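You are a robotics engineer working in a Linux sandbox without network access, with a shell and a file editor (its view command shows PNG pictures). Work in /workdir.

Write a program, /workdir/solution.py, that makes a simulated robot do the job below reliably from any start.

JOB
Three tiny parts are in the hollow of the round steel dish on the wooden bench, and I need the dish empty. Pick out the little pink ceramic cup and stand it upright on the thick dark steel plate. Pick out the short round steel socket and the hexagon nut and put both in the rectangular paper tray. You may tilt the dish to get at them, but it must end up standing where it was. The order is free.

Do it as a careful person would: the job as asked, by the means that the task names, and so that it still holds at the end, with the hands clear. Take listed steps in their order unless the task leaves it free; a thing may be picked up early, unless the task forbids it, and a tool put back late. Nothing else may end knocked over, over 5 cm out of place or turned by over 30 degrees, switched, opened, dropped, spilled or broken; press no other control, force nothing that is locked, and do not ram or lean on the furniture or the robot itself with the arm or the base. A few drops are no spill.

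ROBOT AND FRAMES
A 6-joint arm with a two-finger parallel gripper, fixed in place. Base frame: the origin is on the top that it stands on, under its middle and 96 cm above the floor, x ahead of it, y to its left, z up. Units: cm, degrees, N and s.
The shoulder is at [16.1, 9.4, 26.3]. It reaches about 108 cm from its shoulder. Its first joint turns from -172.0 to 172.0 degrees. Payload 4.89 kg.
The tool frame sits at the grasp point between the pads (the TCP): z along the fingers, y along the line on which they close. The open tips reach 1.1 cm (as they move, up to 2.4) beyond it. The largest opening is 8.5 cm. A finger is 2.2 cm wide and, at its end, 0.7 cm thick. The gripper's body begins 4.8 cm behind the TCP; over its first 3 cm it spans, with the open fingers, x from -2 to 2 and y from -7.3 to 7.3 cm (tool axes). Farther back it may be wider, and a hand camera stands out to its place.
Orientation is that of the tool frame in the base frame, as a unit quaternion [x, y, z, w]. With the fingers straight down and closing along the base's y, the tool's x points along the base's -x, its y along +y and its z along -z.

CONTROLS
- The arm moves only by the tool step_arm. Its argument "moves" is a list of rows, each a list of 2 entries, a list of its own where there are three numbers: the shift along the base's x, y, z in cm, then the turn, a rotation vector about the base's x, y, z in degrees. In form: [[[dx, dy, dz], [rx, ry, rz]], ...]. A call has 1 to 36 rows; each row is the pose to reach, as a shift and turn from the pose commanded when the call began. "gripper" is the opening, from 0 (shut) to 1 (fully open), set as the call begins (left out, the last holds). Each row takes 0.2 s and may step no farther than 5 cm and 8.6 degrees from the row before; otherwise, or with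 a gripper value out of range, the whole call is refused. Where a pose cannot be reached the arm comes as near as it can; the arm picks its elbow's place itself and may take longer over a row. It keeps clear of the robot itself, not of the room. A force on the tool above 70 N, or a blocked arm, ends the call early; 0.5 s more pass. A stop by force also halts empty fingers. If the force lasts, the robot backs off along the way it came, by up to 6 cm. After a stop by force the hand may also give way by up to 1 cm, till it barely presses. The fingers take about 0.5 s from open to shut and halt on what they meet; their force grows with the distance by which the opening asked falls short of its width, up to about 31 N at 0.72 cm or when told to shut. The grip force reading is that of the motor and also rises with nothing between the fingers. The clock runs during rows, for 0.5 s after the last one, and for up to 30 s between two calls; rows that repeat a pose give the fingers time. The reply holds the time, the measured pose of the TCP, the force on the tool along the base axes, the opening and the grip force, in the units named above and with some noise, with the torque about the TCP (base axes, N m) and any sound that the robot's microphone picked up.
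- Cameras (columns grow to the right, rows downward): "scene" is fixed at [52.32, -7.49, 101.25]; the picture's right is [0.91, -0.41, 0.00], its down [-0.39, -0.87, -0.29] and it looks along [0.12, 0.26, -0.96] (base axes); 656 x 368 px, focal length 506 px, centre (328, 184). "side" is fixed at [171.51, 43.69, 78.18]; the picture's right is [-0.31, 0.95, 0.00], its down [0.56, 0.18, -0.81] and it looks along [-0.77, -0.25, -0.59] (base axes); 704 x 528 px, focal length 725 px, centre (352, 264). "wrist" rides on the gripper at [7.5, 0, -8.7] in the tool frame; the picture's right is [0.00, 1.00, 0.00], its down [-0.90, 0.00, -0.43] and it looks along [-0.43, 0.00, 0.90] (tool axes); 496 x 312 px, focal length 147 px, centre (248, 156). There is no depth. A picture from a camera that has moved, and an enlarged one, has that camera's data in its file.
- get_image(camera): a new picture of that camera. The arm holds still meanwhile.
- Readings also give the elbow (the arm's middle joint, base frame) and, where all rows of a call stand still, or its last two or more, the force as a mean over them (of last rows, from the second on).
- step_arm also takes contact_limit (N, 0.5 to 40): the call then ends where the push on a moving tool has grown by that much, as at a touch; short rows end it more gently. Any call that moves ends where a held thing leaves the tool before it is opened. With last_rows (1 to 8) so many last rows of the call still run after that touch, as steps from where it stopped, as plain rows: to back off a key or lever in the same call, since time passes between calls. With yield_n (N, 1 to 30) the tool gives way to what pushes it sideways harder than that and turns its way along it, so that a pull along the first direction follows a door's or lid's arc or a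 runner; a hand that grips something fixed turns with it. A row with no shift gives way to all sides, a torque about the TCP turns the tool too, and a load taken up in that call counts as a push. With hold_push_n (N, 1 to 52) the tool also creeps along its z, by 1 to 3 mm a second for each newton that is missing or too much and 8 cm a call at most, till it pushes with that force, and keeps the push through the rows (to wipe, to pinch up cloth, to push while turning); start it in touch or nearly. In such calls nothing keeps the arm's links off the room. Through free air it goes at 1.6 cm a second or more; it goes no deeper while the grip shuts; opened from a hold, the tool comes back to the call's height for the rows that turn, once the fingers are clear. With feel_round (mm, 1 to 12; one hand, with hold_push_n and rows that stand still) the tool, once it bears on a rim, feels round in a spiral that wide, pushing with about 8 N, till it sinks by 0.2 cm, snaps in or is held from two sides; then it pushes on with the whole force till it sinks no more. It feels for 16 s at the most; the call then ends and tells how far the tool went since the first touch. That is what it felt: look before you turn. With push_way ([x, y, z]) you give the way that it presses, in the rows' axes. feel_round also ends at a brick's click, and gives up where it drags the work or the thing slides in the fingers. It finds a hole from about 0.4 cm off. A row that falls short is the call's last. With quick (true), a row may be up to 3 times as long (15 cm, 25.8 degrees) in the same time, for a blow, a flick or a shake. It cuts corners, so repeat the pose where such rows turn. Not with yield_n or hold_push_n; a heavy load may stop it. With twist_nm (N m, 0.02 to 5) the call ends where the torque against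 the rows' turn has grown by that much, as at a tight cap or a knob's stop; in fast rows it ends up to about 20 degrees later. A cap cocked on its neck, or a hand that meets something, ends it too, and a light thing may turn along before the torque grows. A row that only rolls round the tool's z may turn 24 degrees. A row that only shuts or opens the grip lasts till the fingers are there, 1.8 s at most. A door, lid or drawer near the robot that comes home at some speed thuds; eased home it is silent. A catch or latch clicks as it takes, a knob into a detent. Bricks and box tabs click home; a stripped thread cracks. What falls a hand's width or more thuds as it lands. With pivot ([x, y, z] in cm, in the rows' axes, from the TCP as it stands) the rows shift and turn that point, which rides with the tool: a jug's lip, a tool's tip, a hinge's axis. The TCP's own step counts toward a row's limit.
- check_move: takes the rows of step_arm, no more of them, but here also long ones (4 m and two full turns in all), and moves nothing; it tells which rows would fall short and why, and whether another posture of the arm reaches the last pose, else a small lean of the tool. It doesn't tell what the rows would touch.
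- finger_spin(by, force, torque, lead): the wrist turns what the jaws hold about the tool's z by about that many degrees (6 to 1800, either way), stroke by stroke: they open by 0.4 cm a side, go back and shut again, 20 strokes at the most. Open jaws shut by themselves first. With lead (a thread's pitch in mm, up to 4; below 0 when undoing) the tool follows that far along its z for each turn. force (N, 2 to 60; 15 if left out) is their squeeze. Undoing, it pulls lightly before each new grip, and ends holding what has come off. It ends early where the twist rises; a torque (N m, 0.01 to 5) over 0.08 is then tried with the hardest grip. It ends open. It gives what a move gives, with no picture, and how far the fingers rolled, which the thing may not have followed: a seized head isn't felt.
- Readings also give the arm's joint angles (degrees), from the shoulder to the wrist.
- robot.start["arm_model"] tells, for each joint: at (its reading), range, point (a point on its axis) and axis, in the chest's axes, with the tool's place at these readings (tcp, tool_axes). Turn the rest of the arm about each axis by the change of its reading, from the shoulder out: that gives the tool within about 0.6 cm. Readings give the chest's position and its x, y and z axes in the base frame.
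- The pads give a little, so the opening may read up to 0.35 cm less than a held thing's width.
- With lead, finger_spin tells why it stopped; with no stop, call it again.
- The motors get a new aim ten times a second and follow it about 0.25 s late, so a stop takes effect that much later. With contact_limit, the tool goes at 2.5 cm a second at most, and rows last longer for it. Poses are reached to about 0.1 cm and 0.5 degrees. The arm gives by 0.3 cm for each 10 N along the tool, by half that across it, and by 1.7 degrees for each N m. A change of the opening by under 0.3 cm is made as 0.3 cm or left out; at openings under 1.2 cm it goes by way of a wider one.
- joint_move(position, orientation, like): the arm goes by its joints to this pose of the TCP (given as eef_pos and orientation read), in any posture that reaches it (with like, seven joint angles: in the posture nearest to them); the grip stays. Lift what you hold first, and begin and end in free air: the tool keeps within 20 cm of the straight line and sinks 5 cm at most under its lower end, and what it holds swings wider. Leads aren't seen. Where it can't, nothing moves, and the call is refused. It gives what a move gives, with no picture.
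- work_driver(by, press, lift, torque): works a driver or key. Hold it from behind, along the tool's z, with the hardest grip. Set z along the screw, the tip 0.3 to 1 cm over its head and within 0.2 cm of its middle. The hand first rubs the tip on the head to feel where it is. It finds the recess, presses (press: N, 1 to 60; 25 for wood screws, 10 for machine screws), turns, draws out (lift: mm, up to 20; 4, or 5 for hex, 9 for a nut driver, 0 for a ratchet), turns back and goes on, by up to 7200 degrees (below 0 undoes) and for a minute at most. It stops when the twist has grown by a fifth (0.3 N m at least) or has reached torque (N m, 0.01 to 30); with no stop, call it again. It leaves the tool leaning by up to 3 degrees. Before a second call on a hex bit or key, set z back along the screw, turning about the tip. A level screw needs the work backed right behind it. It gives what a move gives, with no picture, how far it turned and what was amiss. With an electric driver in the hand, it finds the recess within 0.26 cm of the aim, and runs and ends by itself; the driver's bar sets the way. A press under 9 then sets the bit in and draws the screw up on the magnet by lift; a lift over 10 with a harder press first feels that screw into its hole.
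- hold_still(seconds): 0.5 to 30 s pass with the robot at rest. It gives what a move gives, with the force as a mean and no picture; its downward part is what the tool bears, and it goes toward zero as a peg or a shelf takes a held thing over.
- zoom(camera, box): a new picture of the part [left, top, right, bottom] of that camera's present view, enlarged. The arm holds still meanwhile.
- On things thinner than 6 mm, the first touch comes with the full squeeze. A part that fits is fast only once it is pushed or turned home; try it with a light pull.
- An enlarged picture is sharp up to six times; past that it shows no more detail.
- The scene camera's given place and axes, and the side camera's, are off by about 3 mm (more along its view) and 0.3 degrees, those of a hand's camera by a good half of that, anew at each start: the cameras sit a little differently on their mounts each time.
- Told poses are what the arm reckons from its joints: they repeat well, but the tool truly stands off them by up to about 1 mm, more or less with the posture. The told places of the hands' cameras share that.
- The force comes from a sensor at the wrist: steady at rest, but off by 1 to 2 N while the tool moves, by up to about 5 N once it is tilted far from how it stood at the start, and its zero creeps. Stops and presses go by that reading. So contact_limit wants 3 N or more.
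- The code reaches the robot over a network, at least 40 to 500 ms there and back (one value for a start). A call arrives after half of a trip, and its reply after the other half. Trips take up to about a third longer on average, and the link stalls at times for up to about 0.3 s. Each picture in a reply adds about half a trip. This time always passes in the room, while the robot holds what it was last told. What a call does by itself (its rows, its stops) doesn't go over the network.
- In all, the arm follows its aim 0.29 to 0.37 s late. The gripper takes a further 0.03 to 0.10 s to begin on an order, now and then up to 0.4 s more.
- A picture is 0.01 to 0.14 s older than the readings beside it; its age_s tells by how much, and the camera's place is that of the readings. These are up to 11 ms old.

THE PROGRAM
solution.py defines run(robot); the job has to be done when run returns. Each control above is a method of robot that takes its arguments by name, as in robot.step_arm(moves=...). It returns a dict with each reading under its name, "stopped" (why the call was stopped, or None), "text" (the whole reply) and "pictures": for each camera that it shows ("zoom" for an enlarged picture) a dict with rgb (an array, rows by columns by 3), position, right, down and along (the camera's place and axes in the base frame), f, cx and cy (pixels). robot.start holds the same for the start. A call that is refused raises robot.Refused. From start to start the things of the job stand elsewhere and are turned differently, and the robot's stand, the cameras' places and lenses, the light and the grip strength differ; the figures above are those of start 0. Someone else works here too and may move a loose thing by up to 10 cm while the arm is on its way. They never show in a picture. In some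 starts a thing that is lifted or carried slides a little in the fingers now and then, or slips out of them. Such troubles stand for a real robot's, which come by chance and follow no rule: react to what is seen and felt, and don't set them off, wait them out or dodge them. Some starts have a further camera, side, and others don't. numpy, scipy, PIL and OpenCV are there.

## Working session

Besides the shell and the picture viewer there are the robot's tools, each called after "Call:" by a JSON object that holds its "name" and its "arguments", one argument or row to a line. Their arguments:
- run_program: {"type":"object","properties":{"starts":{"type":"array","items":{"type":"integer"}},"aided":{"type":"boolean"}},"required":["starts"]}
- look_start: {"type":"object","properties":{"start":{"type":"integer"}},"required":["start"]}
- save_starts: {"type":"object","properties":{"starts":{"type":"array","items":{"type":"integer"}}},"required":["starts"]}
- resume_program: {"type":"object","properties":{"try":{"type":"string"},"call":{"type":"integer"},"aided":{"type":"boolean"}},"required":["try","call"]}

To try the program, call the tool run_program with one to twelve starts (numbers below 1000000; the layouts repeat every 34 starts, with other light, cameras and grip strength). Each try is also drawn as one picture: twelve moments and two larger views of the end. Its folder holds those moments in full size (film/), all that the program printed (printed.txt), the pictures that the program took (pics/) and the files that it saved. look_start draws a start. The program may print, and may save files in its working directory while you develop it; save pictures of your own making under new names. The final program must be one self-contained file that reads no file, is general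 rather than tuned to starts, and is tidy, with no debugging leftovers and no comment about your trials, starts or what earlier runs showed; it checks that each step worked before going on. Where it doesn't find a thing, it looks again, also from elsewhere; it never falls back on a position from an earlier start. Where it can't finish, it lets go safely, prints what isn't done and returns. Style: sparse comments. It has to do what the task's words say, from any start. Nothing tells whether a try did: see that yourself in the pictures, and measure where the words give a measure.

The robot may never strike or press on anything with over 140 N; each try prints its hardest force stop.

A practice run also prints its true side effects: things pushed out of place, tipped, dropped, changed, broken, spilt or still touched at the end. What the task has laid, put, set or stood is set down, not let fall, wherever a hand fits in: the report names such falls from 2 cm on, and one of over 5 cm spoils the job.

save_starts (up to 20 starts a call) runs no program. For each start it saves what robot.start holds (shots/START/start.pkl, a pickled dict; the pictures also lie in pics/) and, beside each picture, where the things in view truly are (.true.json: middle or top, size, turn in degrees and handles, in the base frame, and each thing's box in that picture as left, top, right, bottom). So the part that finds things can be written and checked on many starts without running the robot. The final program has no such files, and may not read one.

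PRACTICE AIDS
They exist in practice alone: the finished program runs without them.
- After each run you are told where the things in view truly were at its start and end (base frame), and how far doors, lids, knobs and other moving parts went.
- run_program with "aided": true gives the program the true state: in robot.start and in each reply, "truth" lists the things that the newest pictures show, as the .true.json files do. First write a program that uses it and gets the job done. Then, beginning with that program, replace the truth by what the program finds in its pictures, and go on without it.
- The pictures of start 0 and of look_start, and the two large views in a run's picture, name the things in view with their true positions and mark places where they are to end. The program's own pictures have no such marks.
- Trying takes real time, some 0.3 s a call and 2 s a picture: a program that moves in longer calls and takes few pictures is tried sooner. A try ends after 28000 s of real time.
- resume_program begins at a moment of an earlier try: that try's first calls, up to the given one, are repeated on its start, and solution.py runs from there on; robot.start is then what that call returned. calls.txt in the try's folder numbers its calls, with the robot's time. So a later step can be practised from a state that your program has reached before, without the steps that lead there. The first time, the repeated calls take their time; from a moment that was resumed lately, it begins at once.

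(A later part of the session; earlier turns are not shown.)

Call:
{"name": "run_program", "arguments": {
  "starts": [350,351,353,354,355,356,357,358,359,360,361,363],
  "aided": true
}}

```text
start 350: the program ran to its end; ended at 421 s after 286 calls; force stops 0; side effects: none; picture: runs/024_start350/film.png
truly, at the start (base frame, cm): ceramic nozzle middle [41.4, -10.3, 3.8], turned -45.0 degrees; thick steel plate middle [56.8, -25.2, 0.6], turned -124.0 degrees; socket middle [44.3, -16.0, 2.8], turned -45.0 degrees; paper tray middle [37.3, 7.7, 2.5], turned -100.0 degrees; nut middle [38.6, -14.6, 1.8], turned -45.0 degrees; steel parts dish middle [42.1, -13.8, 2.1], turned -45.0 degrees; measuring jug middle [63.8, -41.7, 7.3], turned 135.0 degrees; right fitting bench drawer middle [33.5, -12.8, -13.9], slid to 0.0 (shut 0.0, open 38.5)
truly, at the end (base frame, cm): ceramic nozzle middle [58.7, -26.7, 3.6], turned 12.0 degrees; thick steel plate middle [56.8, -25.2, 0.6], turned -124.0 degrees; socket middle [39.1, 7.4, 1.8], turned -27.0 degrees; paper tray middle [37.3, 7.7, 2.5], turned -100.0 degrees; nut middle [35.5, 8.0, 0.8], turned -71.0 degrees; steel parts dish middle [42.1, -13.8, 2.1], turned -45.0 degrees; right fitting bench drawer middle [33.5, -12.8, -13.9], slid to 0.0 (shut 0.0, open 38.5)
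truly, parts that move: right fitting bench drawer slides from 0 (shut) to 385 (open) mm: 0 at the start, 0 to 0 on the way, 0 at the end; left fitting bench drawer slides from 0 (shut) to 385 (open) mm: 0 at the start, 0 to 0 on the way, 0 at the end; bench grinder wheels turns from 0 (shut) to 180 (open) degrees: 0 at the start, 0 to 0 on the way, 0 at the end
DROP ceramic nozzle 8 14
SLIDE ceramic nozzle put/approach [ 0.   -0.02  0.56] [ 19.65 -16.25   9.68] at [31.6, -27.0, 0.9] tilt 90 w 0.0
The cup: it slipped from the fingers.
Done.

start 351: the program ran to its end; ended at 289 s after 154 calls; force stops 0; side effects: none; picture: runs/024_start351/film.png
truly, at the start (base frame, cm): ceramic nozzle middle [85.7, 22.0, -4.2], turned 0.0 degrees; thick steel plate middle [102.6, 22.9, -7.4], turned 94.0 degrees; socket middle [91.7, 20.0, -5.2], turned 0.0 degrees; paper tray middle [57.3, 5.5, -5.5], turned 166.0 degrees; nut middle [86.7, 17.0, -6.2], turned 0.0 degrees; steel parts dish middle [88.7, 20.0, -5.9], turned 0.0 degrees
truly, at the end (base frame, cm): ceramic nozzle middle [100.1, 22.7, -4.4], turned 14.0 degrees; thick steel plate middle [102.6, 22.9, -7.4], turned 94.0 degrees; socket middle [56.6, 3.9, -6.2], turned 67.0 degrees; paper tray middle [57.3, 5.5, -5.5], turned 166.0 degrees; nut middle [57.6, 7.2, -7.2], turned 16.0 degrees; steel parts dish middle [88.7, 20.0, -5.9], turned 0.0 degrees
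DROP ceramic nozzle 1 9
SLIDE ceramic nozzle put/approach [-0.01  0.02  0.72] [ 7.04 -0.61  5.  ] at [87.2, 22.1, -4.2] tilt 0 w 0.0
The cup: it slipped from the fingers.
Done.

start 353: the program ran to its end; ended at 288 s after 162 calls; force stops 0; side effects: none; picture: runs/024_start353/film.png
truly, at the start (base frame, cm): ceramic nozzle middle [78.6, 22.0, -4.2], turned 0.0 degrees; thick steel plate middle [96.0, 27.6, -7.4], turned 99.0 degrees; socket middle [84.6, 20.0, -5.2], turned 0.0 degrees; paper tray middle [55.2, 12.1, -5.5], turned 121.0 degrees; nut middle [79.6, 17.0, -6.2], turned 0.0 degrees
truly, at the end (base frame, cm): ceramic nozzle middle [98.3, 29.5, -4.4], turned -129.0 degrees; thick steel plate middle [96.0, 27.6, -7.4], turned 99.0 degrees; socket middle [53.5, 11.1, -6.2], turned 23.0 degrees; paper tray middle [55.2, 12.1, -5.5], turned 121.0 degrees; nut middle [56.5, 13.1, -7.2], turned -29.0 degrees; steel parts dish middle [81.6, 20.0, -5.9], turned 0.0 degrees
DROP ceramic nozzle 4 10
SLIDE ceramic nozzle put/approach [-0.04 -0.06  0.73] [ 9.27 -3.2   8.49] at [82.0, 22.0, -5.7] tilt 90 w 0.0
The cup: it slipped from the fingers.
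MOVED socket [84.6, 20.0, -5.2] -> [84.6, 19.5, -5.2] tilt 0 in pick/close_in tcp [82.44, 22.55, -3.54]
Done.

start 354: the program ran to its end; ended at 452 s after 249 calls; force stops 0; side effects: none; picture: runs/024_start354/film.png
truly, at the start (base frame, cm): ceramic nozzle middle [22.0, -26.4, 3.8], turned -90.0 degrees; thick steel plate middle [31.2, -50.4, 0.6], turned 67.0 degrees; socket middle [20.0, -32.4, 2.8], turned -90.0 degrees; paper tray middle [31.8, 1.1, 2.5], turned -180.0 degrees; nut middle [17.0, -27.4, 1.8], turned -90.0 degrees; measuring jug middle [15.6, -64.3, 7.3], turned 90.0 degrees; bench grinder plug middle [-23.3, -87.0, 22.0], turned 90.0 degrees; steel parts dish middle [20.0, -29.4, 2.1], turned -90.0 degrees
truly, at the end (base frame, cm): ceramic nozzle middle [33.5, -51.5, 3.6], turned -34.0 degrees; thick steel plate middle [31.2, -50.4, 0.6], turned 67.0 degrees; socket middle [29.0, 1.1, 1.2], turned -180.0 degrees; paper tray middle [32.0, 1.1, 2.5], turned -180.0 degrees; nut middle [31.8, -0.5, 1.2], turned -90.0 degrees; steel parts dish middle [20.0, -29.4, 2.1], turned -90.0 degrees
DROP ceramic nozzle 11 15
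SLIDE ceramic nozzle put/approach [0.07 0.02 0.6 ] [4.86 0.49 6.98] at [31.7, -47.0, 3.6] tilt 0 w 0.0
The cup: it slipped from the fingers.
MOVED socket [20.0, -32.4, 2.8] -> [22.8, -27.7, 2.8] tilt 0 in pick/close_in tcp [19.98, -32.3, 8.47]
The socket: it is not seen where it was.
The socket: it slipped from the fingers.
The socket: it slipped from the fingers.
The nut: it slipped from the fingers.
SLIDE socket put/approach [ 0.   -0.07  1.51] [-5.25 -1.    8.45] at [24.2, -29.3, 2.2] tilt 90 w 0.0
The socket: it slipped from the fingers.
Done.

start 355: the program ran to its end; ended at 303 s after 180 calls; force stops 0; side effects: none; picture: runs/024_start355/film.png
truly, at the start (base frame, cm): ceramic nozzle middle [72.0, 27.0, -4.2], turned 0.0 degrees; thick steel plate middle [93.6, 15.4, -7.4], turned 88.0 degrees; socket middle [78.0, 25.0, -5.2], turned 0.0 degrees; paper tray middle [49.7, 15.4, -5.5], turned 42.0 degrees; nut middle [73.0, 22.0, -6.2], turned 0.0 degrees
truly, at the end (base frame, cm): ceramic nozzle middle [96.2, 15.5, -4.4], turned 46.0 degrees; thick steel plate middle [93.6, 15.4, -7.4], turned 88.0 degrees; socket middle [51.0, 14.1, -6.2], turned -63.0 degrees; paper tray middle [49.7, 15.4, -5.5], turned 42.0 degrees; nut middle [48.5, 16.7, -7.2], turned -108.0 degrees; steel parts dish middle [75.0, 25.0, -5.9], turned 0.0 degrees; right fitting bench drawer middle [82.8, 14.6, -21.9], slid to 0.0 (shut 0.0, open 38.5)
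truly, parts that move: right fitting bench drawer slides from 0 (shut) to 385 (open) mm: 0 at the start, 0 to 0 on the way, 0 at the end
DROP ceramic nozzle 9 13
SLIDE ceramic nozzle put/approach [-0.01 -0.05  0.51] [3.07 3.34 8.13] at [87.4, 18.3, -5.6] tilt 0 w 0.0
The cup: it slipped from the fingers.
Done.

start 356: the program ran to its end; ended at 330 s after 160 calls; force stops 0; side effects: none; picture: runs/024_start356/film.png
truly, at the start (base frame, cm): ceramic nozzle middle [81.2, 22.0, -4.2], turned 0.0 degrees; thick steel plate middle [102.8, 21.5, -7.4], turned -88.0 degrees; socket middle [87.2, 20.0, -5.2], turned 0.0 degrees; paper tray middle [53.2, 13.4, -5.5], turned 21.0 degrees; nut middle [82.2, 17.0, -6.2], turned 0.0 degrees
truly, at the end (base frame, cm): ceramic nozzle middle [100.4, 21.6, -4.4], turned 24.0 degrees; thick steel plate middle [102.8, 21.5, -7.4], turned -88.0 degrees; socket middle [52.5, 15.3, -6.2], turned -79.0 degrees; paper tray middle [53.2, 13.4, -5.5], turned 21.0 degrees; nut middle [53.9, 11.8, -7.2], turned -128.0 degrees; steel parts dish middle [84.2, 20.0, -5.9], turned 0.0 degrees; right fitting bench drawer middle [82.8, 14.6, -21.9], slid to 0.0 (shut 0.0, open 38.5)
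truly, parts that move: right fitting bench drawer slides from 0 (shut) to 385 (open) mm: 0 at the start, 0 to 0 on the way, 0 at the end
DROP ceramic nozzle 1 11
SLIDE ceramic nozzle put/approach [ 0.07 -0.03  0.79] [ 7.03 -0.77  5.01] at [82.9, 22.2, -4.2] tilt 0 w 0.0
The cup: it slipped from the fingers.
MOVED socket [87.2, 20.0, -5.2] -> [85.0, 17.9, -5.2] tilt 0 in pick/close_in tcp [82.73, 22.37, -3.46]
Done.

start 357: the program ran to its end; ended at 344 s after 168 calls; force stops 0; side effects: none; picture: runs/024_start357/film.png
truly, at the start (base frame, cm): ceramic nozzle middle [72.0, -2.5, -4.2], turned 0.0 degrees; thick steel plate middle [105.1, 9.8, -7.4], turned 96.0 degrees; socket middle [78.0, -4.5, -5.2], turned 0.0 degrees; paper tray middle [50.8, -11.9, -5.5], turned 127.0 degrees; nut middle [73.0, -7.5, -6.2], turned 0.0 degrees; steel parts dish middle [75.0, -4.5, -5.9], turned 0.0 degrees
truly, at the end (base frame, cm): ceramic nozzle middle [102.6, 9.7, -4.4], turned 17.0 degrees; thick steel plate middle [105.1, 9.8, -7.4], turned 96.0 degrees; socket middle [52.1, -10.6, -6.2], turned 13.0 degrees; paper tray middle [50.8, -11.9, -5.5], turned 127.0 degrees; nut middle [49.3, -12.9, -7.2], turned -22.0 degrees; steel parts dish middle [75.0, -4.5, -5.9], turned 0.0 degrees
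DROP ceramic nozzle 16 18
SLIDE ceramic nozzle put/approach [-0.05 -0.    0.67] [ 2.91 -0.49  6.43] at [101.5, 8.9, -4.4] tilt 0 w 0.0
The cup: it slipped from the fingers.
MOVED socket [78.0, -4.5, -5.2] -> [73.5, -3.1, -5.2] tilt 0 in pick/approach tcp [78.02, -4.52, 2.51]
The socket: it is not seen where it was.
Done.

start 358: the program ran to its end; ended at 317 s after 171 calls; force stops 0; side effects: none; picture: runs/024_start358/film.png
truly, at the start (base frame, cm): ceramic nozzle middle [61.2, -17.0, 3.8], turned -180.0 degrees; thick steel plate middle [19.4, -27.6, 0.6], turned -161.0 degrees; socket middle [55.2, -15.0, 2.8], turned -180.0 degrees; paper tray middle [78.5, -15.0, 2.5], turned -28.0 degrees; nut middle [60.2, -12.0, 1.8], turned -180.0 degrees; measuring jug middle [23.3, -10.6, 7.3], turned 0.0 degrees; bench grinder plug middle [-12.0, 28.3, 22.0], turned 0.0 degrees
truly, at the end (base frame, cm): ceramic nozzle middle [20.2, -30.0, 3.6], turned 176.0 degrees; thick steel plate middle [19.4, -27.6, 0.6], turned -161.0 degrees; socket middle [79.3, -13.5, 1.8], turned -104.0 degrees; paper tray middle [78.5, -15.0, 2.5], turned -28.0 degrees; nut middle [77.6, -16.5, 0.8], turned -178.0 degrees; steel parts dish middle [58.2, -15.0, 2.1], turned -180.0 degrees
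DROP ceramic nozzle 10 28
SLIDE ceramic nozzle put/approach [-0.09 -0.06  0.48] [-3.61  5.18  8.16] at [47.2, -27.2, 2.4] tilt 0 w 0.0
The cup: it slipped from the fingers.
Done.

start 359: the program ran to its end; ended at 309 s after 176 calls; force stops 0; side effects: none; picture: runs/024_start359/film.png
truly, at the start (base frame, cm): ceramic nozzle middle [72.0, 15.6, -4.2], turned 0.0 degrees; thick steel plate middle [95.1, 27.5, -7.4], turned -23.0 degrees; socket middle [78.0, 13.6, -5.2], turned 0.0 degrees; paper tray middle [65.0, -6.0, -5.5], turned 155.0 degrees; nut middle [73.0, 10.6, -6.2], turned 0.0 degrees
truly, at the end (base frame, cm): ceramic nozzle middle [96.2, 29.8, -4.4], turned -8.0 degrees; thick steel plate middle [95.1, 27.5, -7.4], turned -23.0 degrees; socket middle [65.7, -4.4, -6.2], turned 54.0 degrees; paper tray middle [65.0, -6.0, -5.5], turned 155.0 degrees; nut middle [64.2, -7.8, -7.2], turned 6.0 degrees; steel parts dish middle [75.0, 13.6, -5.9], turned 0.0 degrees; right fitting bench drawer middle [82.8, 14.6, -21.9], slid to 0.0 (shut 0.0, open 38.5)
truly, parts that move: right fitting bench drawer slides from 0 (shut) to 385 (open) mm: 0 at the start, 0 to 0 on the way, 0 at the end
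DROP ceramic nozzle 9 13
SLIDE ceramic nozzle put/approach [-0.01 -0.08  0.51] [ 4.57 -1.06  8.15] at [88.7, 23.6, -5.6] tilt 0 w 0.0
The cup: it slipped from the fingers.
Done.

start 360: the program ran to its end; ended at 840 s after 484 calls; force stops 0; side effects: none; picture: runs/024_start360/film.png
truly, at the start (base frame, cm): ceramic nozzle middle [76.7, 22.0, -4.2], turned 0.0 degrees; thick steel plate middle [93.8, 20.0, -7.4], turned -90.0 degrees; socket middle [82.7, 20.0, -5.2], turned 0.0 degrees; paper tray middle [46.7, 28.8, -5.5], turned 108.0 degrees; nut middle [77.7, 17.0, -6.2], turned 0.0 degrees
truly, at the end (base frame, cm): ceramic nozzle middle [91.3, 20.0, -4.4], turned 43.0 degrees; thick steel plate middle [93.8, 20.0, -7.4], turned -90.0 degrees; socket middle [44.7, 28.3, -6.8], turned 106.0 degrees; paper tray middle [46.4, 28.7, -5.5], turned 106.0 degrees; nut middle [47.9, 29.0, -7.2], turned -45.0 degrees; steel parts dish middle [79.7, 20.0, -5.9], turned 0.0 degrees
DROP ceramic nozzle 2 9
SLIDE ceramic nozzle put/approach [ 0.04 -0.01  0.72] [6.44 0.65 6.85] at [79.8, 21.7, -4.2] tilt 0 w 0.0
The cup: it slipped from the fingers.
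The socket: it slipped from the fingers.
SLIDE socket put/approach [-0.43 -0.04  2.81] [ 2.58 -2.68  9.71] at [53.7, 25.4, -7.2] tilt 90 w 0.0
The socket: it slipped from the fingers.
The socket: it is not seen where it was.
SLIDE nut put/approach [-0.02  0.03  2.18] [0.31 0.02 1.8 ] at [47.9, 29.0, 0.9] tilt 0 w 1.61
The socket: it is not seen where it was.
The socket: it slid in the fingers.
The socket: it is not seen where it was.
Done.

start 361: the program ran to its end; ended at 290 s after 161 calls; force stops 0; side effects: none; picture: runs/024_start361/film.png
truly, at the start (base frame, cm): ceramic nozzle middle [77.2, 22.0, -4.2], turned 0.0 degrees; thick steel plate middle [103.6, 31.4, -7.4], turned -39.0 degrees; socket middle [83.2, 20.0, -5.2], turned 0.0 degrees; paper tray middle [72.0, 1.4, -5.5], turned 94.0 degrees; nut middle [78.2, 17.0, -6.2], turned 0.0 degrees
truly, at the end (base frame, cm): ceramic nozzle middle [101.8, 29.0, -4.4], turned 143.0 degrees; thick steel plate middle [103.6, 31.4, -7.4], turned -39.0 degrees; socket middle [69.9, 1.2, -6.2], turned 41.0 degrees; paper tray middle [72.0, 1.4, -5.5], turned 94.0 degrees; nut middle [73.7, 1.4, -7.2], turned -56.0 degrees; steel parts dish middle [80.2, 20.0, -5.9], turned 0.0 degrees; right fitting bench drawer middle [82.8, 14.6, -21.9], slid to 0.0 (shut 0.0, open 38.5); measuring jug middle [115.1, 15.6, -0.7], turned 180.0 degrees
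truly, parts that move: right fitting bench drawer slides from 0 (shut) to 385 (open) mm: 0 at the start, 0 to 0 on the way, 0 at the end
DROP ceramic nozzle 2 14
SLIDE ceramic nozzle put/approach [0.11 0.06 0.84] [ 5.3  -1.78  5.05] at [82.4, 23.9, -4.2] tilt 0 w 0.0
The cup: it slipped from the fingers.
MOVED socket [83.2, 20.0, -5.2] -> [79.5, 22.6, -5.2] tilt 0 in pick/close_in tcp [82.5, 24.15, -1.9]
Done.

start 363: the program ran to its end; ended at 2235 s after 1699 calls; force stops 0; side effects: socket on the floor; spare nut was dropped, not set down; nut was let fall 7 cm into its place; picture: runs/024_start363/film.png
truly, at the start (base frame, cm): ceramic nozzle middle [43.3, -12.2, 3.8], turned -45.0 degrees; thick steel plate middle [45.5, -37.2, 0.6], turned -151.0 degrees; socket middle [46.2, -17.9, 2.8], turned -45.0 degrees; paper tray middle [30.6, 10.6, 2.5], turned 120.0 degrees; nut middle [40.5, -16.5, 1.8], turned -45.0 degrees; steel parts dish middle [44.1, -15.7, 2.1], turned -45.0 degrees; measuring jug middle [65.7, -43.6, 7.3], turned 135.0 degrees
truly, at the end (base frame, cm): ceramic nozzle middle [46.8, -39.2, 3.6], turned 14.0 degrees; thick steel plate middle [45.5, -37.2, 0.6], turned -151.0 degrees; socket middle [166.5, 60.3, -87.2], turned -158.0 degrees; paper tray middle [30.6, 10.6, 2.5], turned 120.0 degrees; nut middle [28.4, 14.4, 0.8], turned 90.0 degrees; steel parts dish middle [44.1, -15.7, 2.1], turned -45.0 degrees; measuring jug middle [65.7, -43.6, 7.3], turned 135.0 degrees; right fitting bench drawer middle [33.5, -12.8, -13.9], slid to 0.0 (shut 0.0, open 38.5)
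truly, parts that move: right fitting bench drawer slides from 0 (shut) to 385 (open) mm: 0 at the start, 0 to 0 on the way, 0 at the end; bench grinder wheels turns from 0 (shut) to 180 (open) degrees: 0 at the start, 0 to 0 on the way, 0 at the end; vice jaw slides from 0 (shut) to 80 (open) mm: -0 at the start, -0 to -0 on the way, -0 at the end; vice screw bar turns from 0 (shut) to 200 (open) degrees: -0 at the start, -0 to -0 on the way, -0 at the end
DROP ceramic nozzle 2 17
SLIDE ceramic nozzle put/approach [-0.01  0.04  0.57] [4.6  0.13 6.75] at [44.4, -14.4, 3.8] tilt 0 w 0.0
The cup: it slipped from the fingers.
SLIDE socket put/approach [-0.13  0.05  1.34] [-23.13  -0.58  56.94] at [53.9, 10.7, -48.6] tilt 82 w 0.0
The socket: it slipped from the fingers.
MOVED socket [53.9, 10.7, -48.6] -> [166.3, 60.3, -87.1] tilt 90 in let_go/grip tcp [37.87, 6.22, 10.57]
!! let_go/grip None ['heard: thud, thud, thud, thud']
The socket: it is not seen where it was.
The socket: it is not seen where it was.
SLIDE nut put/approach [0.06 0.06 2.33] [0.88 5.2  9.43] at [28.4, 14.4, 0.8] tilt 180 w 0.0
The nut: it slipped from the fingers.
The nut: there is no room for the fingers.
The nut: there is no room for the fingers.
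The socket: it is not seen where it was.
The socket: the fingers missed it.
The socket: it is not seen where it was.
The nut: there is no room for the fingers.
The socket: it is not seen where it was.
The socket: it is not seen where it was.
Not in place: socket.
```

```bash
cd /workdir && grep "pick/grip\|pick/rise\|pick \[\|put/approach\|SLIDE\|approach \['\|measure_hold \|lower_and_open \[" runs/024_start354/trace.txt | sed 's/stopped in row \([0-9]*\): the force on the tool changed.*po /TOUCH\1 /; s/  */ /g' | cut -c1-200 | tail -n +14 | head -56
```

```text
 > measure_hold 0.0 0.3s
60 117.7 put/set_down/lower_and_open [33.53, -51.58, 3.95] [-62. -0. 0.] [0.1, -0.1, 1.1] 1.8 TOUCH14 [0.08 0.01 0.35] 0
61 119.1 put/set_down/lower_and_open [33.51, -51.57, 4.01] [-62. -0. 0.] [0.0, 0.0, 0.1] 1.8 [0.06 0.02 0.31] 0
77 148.8 pick/grip [24.95, -30.87, 14.42] [-65. -0. -0.] [-0.3, -0.3, -0.2] 3.31 
 > approach ['socket'] [19.95, -32.38, 4.22, 289.98, 0.0, 0.0] 0.3s
91 170.7 pick/grip [25.05, -30.87, 14.38] [-65. 0. 0.] [-0.4, 0.3, -0.4] 3.31 
 > approach ['socket'] [22.76, -27.79, 4.22, 21.06, 0.0, 0.0] 0.6s
98 183.2 pick/grip [22.75, -27.72, 4.2] [21. 0. 0.] [-0.2, -0.3, 0.5] 1.84 
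99 185.0 pick/rise [22.76, -27.77, 9.63] [21. 0. 0.] [-0.4, 0.3, -1.0] 0.0 stopped in row 6: the held thing left the tool; the commanded pose is now the measured one [ 0.73 -0. 6.83] 0
109 206.0 pick/grip [17.9, -34.25, 14.44] [-65. -0. -0.] [0.4, -0.1, -0.4] 3.29 
 > approach ['socket'] [22.01, -28.03, 4.22, 256.89, 0.0, 0.0] 0.6s
116 216.7 pick/grip [22.06, -28.06, 4.23] [-103. 0. -0.] [-0.2, -0.1, -0.2] 1.84 
117 218.8 pick/rise [22.06, -28.06, 10.59] [-103. 0. -0.] [-0.3, 0.2, -0.3] 0.0 stopped in row 7: the held thing left the tool; the commanded pose is now the measured one [ 0.15 -0.05 7.79] 0
126 235.4 pick/grip [17.91, -34.27, 14.44] [-64. -0. -0.] [0.1, 0.6, -0.1] 3.31 
 > approach ['nut'] [17.23, -27.58, 4.23, 327.11, -8.0, 0.0] 0.6s
135 248.9 pick/grip [17.2, -27.6, 4.14] [-33. -8. -0.] [-0.1, 0.0, -0.6] 1.63 
136 251.2 pick/rise [17.2, -27.61, 10.61] [-33. -8. -0.] [0.0, -0.1, -0.9] 0.0 stopped in row 7: the held thing left the tool; the commanded pose is now the measured one [-4.24 3.67 7.9 ] 90
145 265.6 pick/grip [25.01, -30.86, 14.37] [-65. -0. 0.] [-0.8, -0.2, 0.0] 3.29 
 > approach ['nut'] None 0.0s
146 267.2 pick/grip [24.99, -30.87, 14.41] [-65. -0. 0.] [-0.3, -0.4, -0.5] 2.59 
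 > approach ['nut'] None 0.0s
147 268.6 pick/grip [24.99, -30.87, 14.41] [-65. -0. 0.] [-0.5, -0.2, -0.5] 1.68 
 > approach ['nut'] [21.7, -25.96, 4.16, 280.73, 0.0, 0.0] 0.0s
156 281.0 pick/grip [21.76, -25.98, 4.06] [-79. -0. -0.] [0.2, 0.2, 0.4] 0.79 
157 283.3 pick/rise [21.78, -25.94, 10.64] [-79. -0. -0.] [0.4, 0.2, -0.5] 0.79 [-0.17 -0.01 1.84] 90
 > measure_hold . 0.0s
159 289.2 put/approach [29.62, 1.41, 10.6] [-119. 9. -14.] [0.4, -0.5, -1.2] 0.79 [-0.21 -0.01 2.13] 104
 > measure_hold . 0.0s
162 293.2 put/approach [32.22, -0.26, 10.61] [-90. 0. -9.] [-0.2, 0.3, -0.4] 0.79 [-0.23 -0.09 2.15] 99
 > measure_hold . 0.0s
165 300.6 put/set_down/lower_and_open [32.12, -0.3, 3.31] [-90. 0. -9.] [0.2, -0.5, -0.4] 0.79 TOUCH12 [-0.19 -0.1 2.05] 98
166 302.0 put/set_down/lower_and_open [32.09, -0.28, 3.42] [-90. 0. -9.] [0.4, -0.3, -0.4] 0.79 [-0.21 -0.07 2.06] 98
182 331.9 pick/grip [17.91, -34.25, 14.4] [-65. -0. 0.] [0.6, -0.1, 0.1] 3.36 
 > approach ['socket'] [22.06, -27.99, 4.22, 262.49, 0.0, 0.0] 0.5s
189 342.3 pick/grip [22.06, -27.98, 4.27] [-98. -0. -0.] [0.4, -0.3, 0.9] 1.8 
190 344.6 pick/rise [22.06, -28.01, 10.61] [-98. -0. 0.] [-0.1, 0.4, -0.7] 1.8 [ 0. -0.07 1.51] 0
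 > measure_hold 0.0 0.4s
SLIDE socket put/approach [ 0. -0.07 1.51] [-5.25 -1. 8.45] at [24.2, -29.3, 2.2] tilt 90 w 0.0
193 347.6 put/approach [26.01, -24.2, 10.6] [-97. 0. -1.] [-0.3, 0.1, -0.2] 0.0 stopped in row 4: the held thing left the tool; the commanded pose is now the measured one [-5.25 -1. 8.45] 90
202 361.9 pick/grip [17.97, -34.23, 14.46] [-65. -0. -0.] [0.3, 0.3, -0.2] 3.29 
 > approach ['socket'] [23.28, -28.46, 4.16, 313.66, 0.0, 0.0] 0.1s
211 374.7 pick/grip [23.28, -28.39, 4.08] [-46. -1. -0.] [-0.1, 0.4, 0.1] 1.32 
212 377.0 pick/rise [23.26, -28.36, 10.58] [-46. -1. -0.] [-0.1, 0.5, -1.3] 1.32 [-1.35 0.03 1.77] 88
 > measure_hold . 0.2s
215 383.5 put/approach [29.86, 2.32, 10.62] [-90. 1. -17.] [-0.1, -0.4, -0.7] 1.32 [-1.39 -0.07 1.73] 86
 > measure_hold . 0.2s
219 391.8 put/set_down/lower_and_open [29.91, 2.46, 3.07] [-90. 1. -17.] [0.3, -0.4, 0.4] 1.32 TOUCH13 [-1.34 -0.09 1.79] 87
220 393.2 put/set_down/lower_and_open [29.88, 2.44, 3.15] [-90. 1. -17.] [0.3, -0.1, -0.6] 1.32 [-1.32 -0.06 1.76] 87
```

```bash
cd /workdir && grep "pick/grip\|pick/rise\|pick \[\|put/approach\|SLIDE\|approach \['\|measure_hold \|scan \[\|fit_part\|pick/close_in \[" runs/024_start360/trace.txt | sed 's/stopped in row \([0-9]*\): the force on the tool changed.*po /TOUCH\1 /; s/  */ /g' | cut -c1-170 | grep -A200 -m1 "approach \['socket" | grep -v nut | head -90
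```

```text
 > approach ['socket'] [82.63, 19.93, -3.69, 376.63, 0.0, 0.0] 0.4s
82 173.0 pick/close_in [82.71, 19.91, 0.46] [16. -0. -0.] [0.1, 0.2, 0.6] 3.33 
 > fit_part socket(0.48 [82.58 19.92 -6.4 ] y27 U) 0.1s
84 176.7 pick/close_in [82.57, 19.93, -3.7] [17. -0. -0.] [-0.1, 0.3, 0.5] 3.33 
 > fit_part socket(0.43 [82.47 19.86 -6.4 ] y28 U) 0.1s
86 179.1 pick/grip [82.58, 19.93, -3.68] [17. -0. -0.] [0.1, 0.4, 0.7] 1.89 
87 181.3 pick/rise [82.6, 19.97, 2.71] [17. -0. 0.] [0.3, 0.1, -0.5] 0.0 stopped in row 7: the held thing left the tool; the commanded pose is now the measured one [-1.37
96 198.0 pick/grip [82.04, 24.61, 6.5] [15. -0. 0.] [0.0, -0.2, -0.4] 3.33 
 > approach ['socket'] [82.97, 18.58, -3.51, 30.57, 22.0, 0.0] 0.0s
99 203.2 pick/close_in [82.98, 18.55, -0.24] [30. 22. 0.] [1.1, 1.4, -0.7] 3.33 
 > fit_part socket(0.27 [84.04 19.09 -6.4 ] y28 L) 0.1s
101 206.5 pick/close_in [82.95, 18.53, -3.53] [31. 22. -0.] [1.7, 1.0, -0.1] 3.33 
 > fit_part socket(0.18 [83.9 18.99 -6.4 ] y27 L) 0.1s
103 209.0 pick/close_in [83.01, 18.46, -3.77] [31. 22. -0.] [1.0, 1.4, -0.2] 3.29 stopped in row 4: the force on the tool changed by as much as was asked; the commanded p
104 210.5 pick/close_in [83.05, 18.45, -3.47] [31. 22. -0.] [1.1, 0.6, -0.7] 3.33 
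105 212.1 pick/grip [83.06, 18.48, -3.29] [31. 22. -0.] [1.2, 1.4, 2.3] 1.4 
106 214.4 pick/rise [83.03, 18.5, 2.45] [31. 22. -0.] [1.4, 0.7, -1.3] 1.36 [-0.43 -0.04 2.81] 89
 > measure_hold . 0.4s
SLIDE socket put/approach [-0.43 -0.04 2.81] [ 2.58 -2.68 9.71] at [53.7, 25.4, -7.2] tilt 90 w 0.0
109 220.8 put/approach [54.49, 28.54, 2.68] [20. 4. 0.] [0.5, 0.3, -0.2] 0.0 stopped in row 17: the held thing left the tool; the commanded pose is now the measured on [ 
 > scan ['socket'] {'socket': 'socket(0.28 [53.88 25.83 -7.8 ] y13 L)'} 20.4s
163 305.7 pick/grip [58.93, 20.77, 7.98] [30. 10. 0.] [0.1, 0.2, -0.4] 3.29 
 > approach ['socket'] [54.54, 25.98, -4.97, 13.09, -12.0, 0.0] 0.1s
166 311.5 pick/close_in [56.52, 26.41, -1.67] [ 13. -12. 0.] [-0.5, -0.1, 1.5] 3.29 
 > fit_part socket(0.19 [53.92 25.5 -7.8 ] y17 L) 0.2s
168 314.9 pick/close_in [56.55, 26.13, -5.01] [ 13. -12. 0.] [-0.9, -0.5, 0.8] 3.29 
 > fit_part socket(0.17 [54.43 25.62 -7.8 ] y15 L) 0.1s
179 334.8 pick/grip [84.1, 17.15, 6.47] [15. 0. 0.] [-0.1, 0.2, -0.3] 3.33 
182 341.8 pick/close_in [77.7, 16.98, -1.63] [58. -0. 0.] [0.1, 0.2, 0.8] 3.29 
184 344.8 pick/close_in [77.72, 17.0, -3.81] [58. -0. 0.] [0.0, 0.5, 0.1] 3.29 
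186 347.4 pick/close_in [77.7, 17.0, -4.27] [58. -0. 0.] [0.0, -0.2, 0.7] 3.29 stopped in row 5: the force on the tool changed by as much as was asked; the commanded pos 
187 348.9 pick/close_in [77.75, 16.99, -3.99] [58. -0. -0.] [0.0, -0.1, 0.1] 3.33 
188 350.6 pick/grip [77.76, 16.99, -3.98] [58. -0. -0.] [-0.2, -0.2, 0.7] 1.65 
189 353.1 pick/rise [77.72, 16.97, 2.68] [58. -0. -0.] [-0.2, 0.3, -0.1] 1.65 [-0.02 0.03 2.18] 0
 > measure_hold . 0.0s
191 358.9 put/approach [48.2, 29.06, 2.7] [16. 0. 0.] [0.7, -0.3, 0.0] 1.61 [0.31 0.02 1.8 ] 0
 > measure_hold . 0.0s
 > scan ['socket'] {'socket': 'socket(0.24 [54.4 25.42 -7.8 ] y28 L)'} 21.2s
259 464.1 pick/grip [60.44, 29.36, 5.19] [ 28. -12. 0.] [-0.9, -0.1, 0.6] 3.36 
 > approach ['socket'] [55.27, 25.89, -4.91, 28.28, -22.0, 0.0] 0.1s
262 469.3 pick/close_in [56.95, 26.85, -1.62] [ 28. -22. -0.] [-1.2, -1.2, 1.2] 3.36 
 > fit_part socket(0.45 [53.64 25.4 -7.8 ] y20 L) 0.1s
 > scan ['socket'] {} 31.3s
 > scan ['socket'] {'socket': 'socket(0.24 [53.92 25.88 -7.8 ] y11 L)'} 6.9s
369 636.5 pick/grip [59.06, 18.02, 8.0] [28. 10. -0.] [1.0, 0.3, -0.3] 3.33 
 > approach ['socket'] [54.59, 26.02, -4.97, 11.17, -12.0, 0.0] 0.1s
372 642.3 pick/close_in [56.53, 26.37, -1.72] [ 11. -12. 0.] [-0.4, -1.0, 1.1] 3.29 
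 > fit_part socket(0.19 [54.06 25.75 -7.8 ] y3 L) 0.1s
374 645.6 pick/close_in [56.6, 26.3, -4.96] [ 11. -12. 0.] [-0.2, -0.6, 0.9] 3.29 
 > fit_part socket(0.20 [54.14 25.6 -7.8 ] y17 L) 0.1s
376 648.8 pick/close_in [54.66, 25.51, -4.99] [ 11. -12. 0.] [0.7, -0.5, 0.7] 3.33 
377 650.8 pick/close_in [54.64, 25.52, -5.48] [ 11. -12. -0.] [-0.2, -0.8, 1.3] 3.33 stopped in row 5: the force on the tool changed by as much as was asked; the commande
378 652.3 pick/close_in [54.66, 25.51, -5.26] [ 11. -12. -0.] [-0.6, -0.5, 0.8] 3.33 
379 654.0 pick/grip [54.66, 25.52, -5.24] [ 11. -12. -0.] [-0.5, -0.5, 1.4] 1.96 
380 656.5 pick [56.57, 25.9, -4.89] [ 11. -12. -0.] [-0.2, -0.3, 0.2] 1.96 [0.66 0.11 2.09] 89
381 659.2 pick/rise [56.58, 25.9, 2.68] [ 11. -12. -0.] [-0.8, -0.7, 0.3] 1.96 [0.7 0.02 2.06] 89
 > measure_hold 1.74 0.5s
 > scan ['socket'] {'socket': 'socket(0.40 [55.59 25.41 -7.8 ] y11 L)'} 6.3s
409 706.6 pick/grip [59.63, 17.83, 7.96] [28. 10. 0.] [0.9, 0.1, -0.4] 3.33 
 > approach ['socket'] [55.59, 25.41, -5.14, 10.7, 0.0, 0.0] 0.1s
412 712.2 pick/close_in [55.61, 25.38, -1.83] [11. 0. 0.] [0.1, -0.5, 0.9] 3.33 
 > fit_part socket(0.24 [55.33 25.65 -7.8 ] y14 L) 0.1s
414 715.5 pick/close_in [55.52, 25.74, -5.15] [10. -0. 0.] [0.5, 0.0, 0.3] 3.33 
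 > fit_part socket(0.10 [55.73 25.76 -7.8 ] y25 L) 0.1s
 > scan ['socket'] {'socket': 'socket(0.34 [55.53 25.58 -7.8 ] y14 L)'} 5.9s
437 748.8 pick/grip [51.39, 33.72, 7.96] [28. 10. -0.] [1.5, -0.5, 0.1] 3.33 
 > approach ['socket'] [55.53, 25.58, -5.14, 13.91, 0.0, 0.0] 0.1s
440 754.5 pick/close_in [55.51, 25.59, -1.9] [14. 0. 0.] [0.3, -0.1, 0.8] 3.33 
 > fit_part socket(0.21 [55.34 25.44 -7.8 ] y13 L) 0.1s
442 757.8 pick/close_in [55.61, 25.47, -5.12] [14. -0. -0.] [0.7, -0.2, 0.7] 3.33 
 > fit_part socket(0.11 [55.71 25.73 -7.8 ] y17 L) 0.1s
444 760.5 pick/close_in [55.5, 25.54, -5.66] [14. -0. -0.] [0.7, 0.0, 1.2] 3.33 stopped in row 5: the force on the tool changed by as much as was asked; the commanded pos
445 762.0 pick/close_in [55.49, 25.51, -5.38] [14. -0. -0.] [0.6, -0.2, 0.3] 3.33 
446 763.7 pick/grip [55.49, 25.51, -5.37] [14. -0. -0.] [0.7, -0.3, 0.9] 1.96 
447 766.4 pick/rise [55.47, 25.5, 2.67] [14. -0. -0.] [0.5, -0.3, -0.3] 1.93 [-0.15 0.07 1.77] 88
 > measure_hold 0.0 0.3s
450 770.5 put/approach [44.62, 28.06, 2.69] [16. 0. -0.] [0.9, -0.1, -0.2] 1.93 [-0.18 -0.01 1.79] 88
 > measure_hold 0.0 0.4s
```

```bash
cd /workdir && ls && cat mk.sh && wc -l p_*.py && cat p_arm.py
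```

```text
aided.py
dev.py
geo.py
kin.py
mk.sh
mock.py
old_job_018.py
old_job_021.py
old_part_018.py
p_arm.py
p_find.py
p_job.py
p_part.py
p_view.py
pics
runs
sheet.py
shots
showlog.py
solution.py
start0
summ.py
t1.py
t10.py
t11.py
t12.py
t13.py
t14.py
t15.py
t16.py
t17.py
t18.py
t19.py
t2.py
t20.py
t21.py
t22.py
t23.py
t24.py
t25.py
t26.py
t27.py
t28.py
t29.py
t3.py
t30.py
t31.py
t32.py
t33.py
t34.py
t35.py
t36.py
t37.py
t38.py
t39.py
t4.py
t40.py
t41.py
t42.py
t43.py
t5.py
t6.py
t7.py
t8.py
t9.py
t_aid.py
t_spy.py
tmp
tr.sh
#!/bin/bash
cd /workdir
cat p_arm.py p_view.py p_find.py p_part.py p_job.py > solution.py
[ "$1" = spy ] && { cat t_spy.py; echo "DROP=dict($2)"; } >> solution.py
python -c "import ast;ast.parse(open('solution.py').read())" && wc -l solution.py
  173 p_arm.py
  155 p_find.py
  655 p_job.py
  120 p_part.py
  116 p_view.py
 1219 total
import itertools
from contextlib import suppress
from dataclasses import dataclass
from functools import cache, cached_property

import cv2
import numpy as np
from scipy import ndimage, optimize
from scipy.spatial.transform import Rotation

UP = np.array([0.0, 0.0, 1.0])
FULL_OPEN = 8.5
TIP = 2.4
LENS = np.array([7.5, 0.0, -8.7])
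# Joint, distance along its axis, radius.
JOINT_BALLS = [(2, -1, 6.5), (2, 15, 6.5), (3, 2.8, 4.5), (4, 0, 6.5), (5, -10, 6.5)]


class Trouble(Exception):
    """A step that did not work."""


class Unreachable(Trouble):
    """The arm has no way to a place."""


def wrap(angle, period=360):
    return (angle + period / 2) % period - period / 2


def unit(angle):
    a = np.radians(angle)
    return np.stack([np.cos(a), np.sin(a), 0 * a], -1)


def bearing(v):
    return np.degrees(np.arctan2(v[1], v[0]))


def flat_distance(a, b):
    return np.hypot(a[0] - b[0], a[1] - b[1])


def tool_axes(angles):
    """Angles are heading, pitch and roll; at zero the fingers point down."""
    return Rotation.from_euler("ZYX", np.multiply(angles, [1, -1, 1]), degrees=True).as_matrix() * [-1, 1, -1]


def raised(pose, z):
    return np.r_[pose[:2], z, pose[3:]]


def shifted(pose, shift):
    return pose + np.r_[shift, 0, 0, 0]


class Arm:
    """Kinematics and moves. A pose is x, y, z, heading, pitch, roll."""

    def __init__(self, robot):
        self.robot, self.state = robot, robot.start
        model, chest = robot.start["arm_model"], np.array(robot.start["chest position"])
        self.used = np.linalg.norm(model["axis"], axis=1) > 0.5
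        self.at, self.limits, self.axes = (np.array(model[k])[self.used] for k in ("at", "range", "axis"))
        self.points = np.array(model["point"])[self.used] + chest
        self.tcp, self.tool = model["tcp"] + chest, np.array(model["tool_axes"]).T
        self.hub = self.points[0] * [1, 1, 0]

    @property
    def rotation(self):
        return Rotation.from_quat(self.state["orientation"]).as_matrix()

    @property
    def pose(self):
        angles = Rotation.from_matrix(self.rotation * [-1, 1, -1]).as_euler("ZYX", degrees=True)
        return np.r_[self.state["eef_pos"], angles * [1, -1, 1]]

    @property
    def width(self):
        return self.state["grip_width"]

    @property
    def blocked(self):
        return "blocked" in self.state["text"] or "leant on" in self.state["text"]

    def azimuth(self, point):
        return bearing(point[:2] - self.hub[:2])

    def forward(self, joints):
        turn, shift, points, axes = np.eye(3), np.zeros(3), [], []
        steps = Rotation.from_rotvec(self.axes * (joints - self.at)[:, None], degrees=True).as_matrix()
        for point, axis, step in zip(self.points, self.axes, steps):
            points.append(turn @ point + shift)
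            axes.append(turn @ axis)
            shift, turn = shift + turn @ (point - step @ point), turn @ step
        return turn @ self.tcp + shift, turn @ self.tool, np.array(points), np.array(axes)

    def links(self, pose):
        """Balls (centre, radius) round the joints at this pose, elbow up; None if it is out of reach."""
        base, goal = self.azimuth(pose) - 12, tool_axes(pose[3:])
        joints = np.array([base, 30, 90, 120, 90, wrap(base - pose[3])])
        for _ in range(25):
            tcp, tool, points, axes = self.forward(joints)
            error = np.r_[pose[:3] - tcp, 30 * Rotation.from_matrix(goal @ tool.T).as_rotvec()]
            if np.linalg.norm(error) < 0.03:
                if not (14 < joints[2] < 156.5 and abs(joints[5]) < 165):
                    return None
                return [(points[k] + along * axes[k], radius) for k, along, radius in JOINT_BALLS]
            jacobian = np.r_[np.cross(axes, tcp - points).T, 30 * axes.T]
            step = np.linalg.solve(jacobian.T @ jacobian + 2 * np.eye(6), jacobian.T @ error)
            joints = np.clip(joints + np.degrees(step * min(1, 0.5 / abs(step).max())), *self.limits.T)
        return None

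    def path(self, start, end, stride):
        """Poses along an arc round the first joint, eased at both ends."""
        a, b = (np.array([flat_distance(p, self.hub), self.azimuth(p), p[2],
                          wrap(p[3] - self.azimuth(p) + 12) - 12, p[4], p[5]]) for p in (start, end))
        d = b - a
        length = np.linalg.norm([d[0], np.radians(d[1]) * max(a[0], b[0]), d[2]])
        turn = np.linalg.norm([d[1] + d[3], d[4], d[5]])
        count = int(np.ceil(1.25 * max(length / stride, turn / 7, 0.1)))
        u = np.arange(1, count + 1) / count
        steps = a + d * (u - 0.04 * np.sin(2 * np.pi * u))[:, None]
        return [np.r_[self.hub + r * unit(az) + z * UP, az + h, p, q] for r, az, z, h, p, q in steps]

    def rows(self, poses):
        here, back = self.pose[:3], self.rotation.T
        return [[(p[:3] - here).tolist(), Rotation.from_matrix(tool_axes(p[3:]) @ back).as_rotvec(degrees=True).tolist()]
                for p in poses]

    def can_pass(self, *poses):
        route = [p for a, b in zip((self.pose,) + poses, poses) for p in self.path(a, b, 12)]
        picks = np.unique(np.linspace(0, len(route) - 1, 36).round().astype(int))
        try:
            return "fall short" not in self.robot.check_move(moves=self.rows([route[k] for k in picks]))["text"]
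        except self.robot.Refused:
            return False

    def move(self, pose, stride=3.5, **options):
        """True if the move ran to its end."""
        route = self.path(self.pose, pose, stride)
        for k in range(0, len(route), 28):
            rows = self.rows(route[k:k + 28])
            self.state = self.robot.step_arm(moves=rows + rows[-1:], **options)
            if self.state["stopped"]:
                return False
            if "out of reach" in self.state["text"]:
                self.rest()
                return False
        return True

    def rest(self, **options):
        self.state = self.robot.step_arm(moves=[[[0, 0, 0], [0, 0, 0]]] * 2, **options)

    def grip(self, width):
        self.rest(gripper=float(np.clip(width / FULL_OPEN, 0, 1)))


@cache
def hand_points(width):
    """Points on the outline of the hand at this opening, in the tool frame."""
    a = width / 2
    back = np.sqrt(5.7 ** 2 - (a - 0.5) ** 2) - 5.7
    knuckle, outer = np.array([a + 3.4, -2.7 + back]), np.array([6.4 + 0.11 * width, -7.3])
    slabs = [(1.1, a + y, z + back) for y in (0, 0.7) for z in (2.3, 1.2, 0, -1.4)]
    slabs += [(0.75, a + 1.4, z + back) for z in (1.75, 0.6, -0.8)]
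    slabs += [(1.4, a + 1.6, -1.9 + back), (0.7, a + 3.0, -2.1 + back), (1.8, a + 1.3, -4), (2, 2, -4.8), (2, 4, -8)]
    slabs += [(0.8, *(knuckle + k * (outer - knuckle))) for k in (0, 0.25, 0.5, 0.75, 1)]
    points = [(i * x, j * y, z) for x, y, z in slabs for i in (-1, 0, 1) for j in (-1, 1)]
    points += [(x, y, z) for x, z in ((-5.5, -8.3), (-5.5, -12), (6.4, -9.4), (8.6, -8.4), (9.9, -10.7))
               for y in (-2, 0, 2)]
    points += [(*(r * unit(k)[:2]), z) for r, z in ((3.9, -10), (3.9, -15), (4.6, -21)) for k in range(0, 360, 45)]
    return np.array(points)
```

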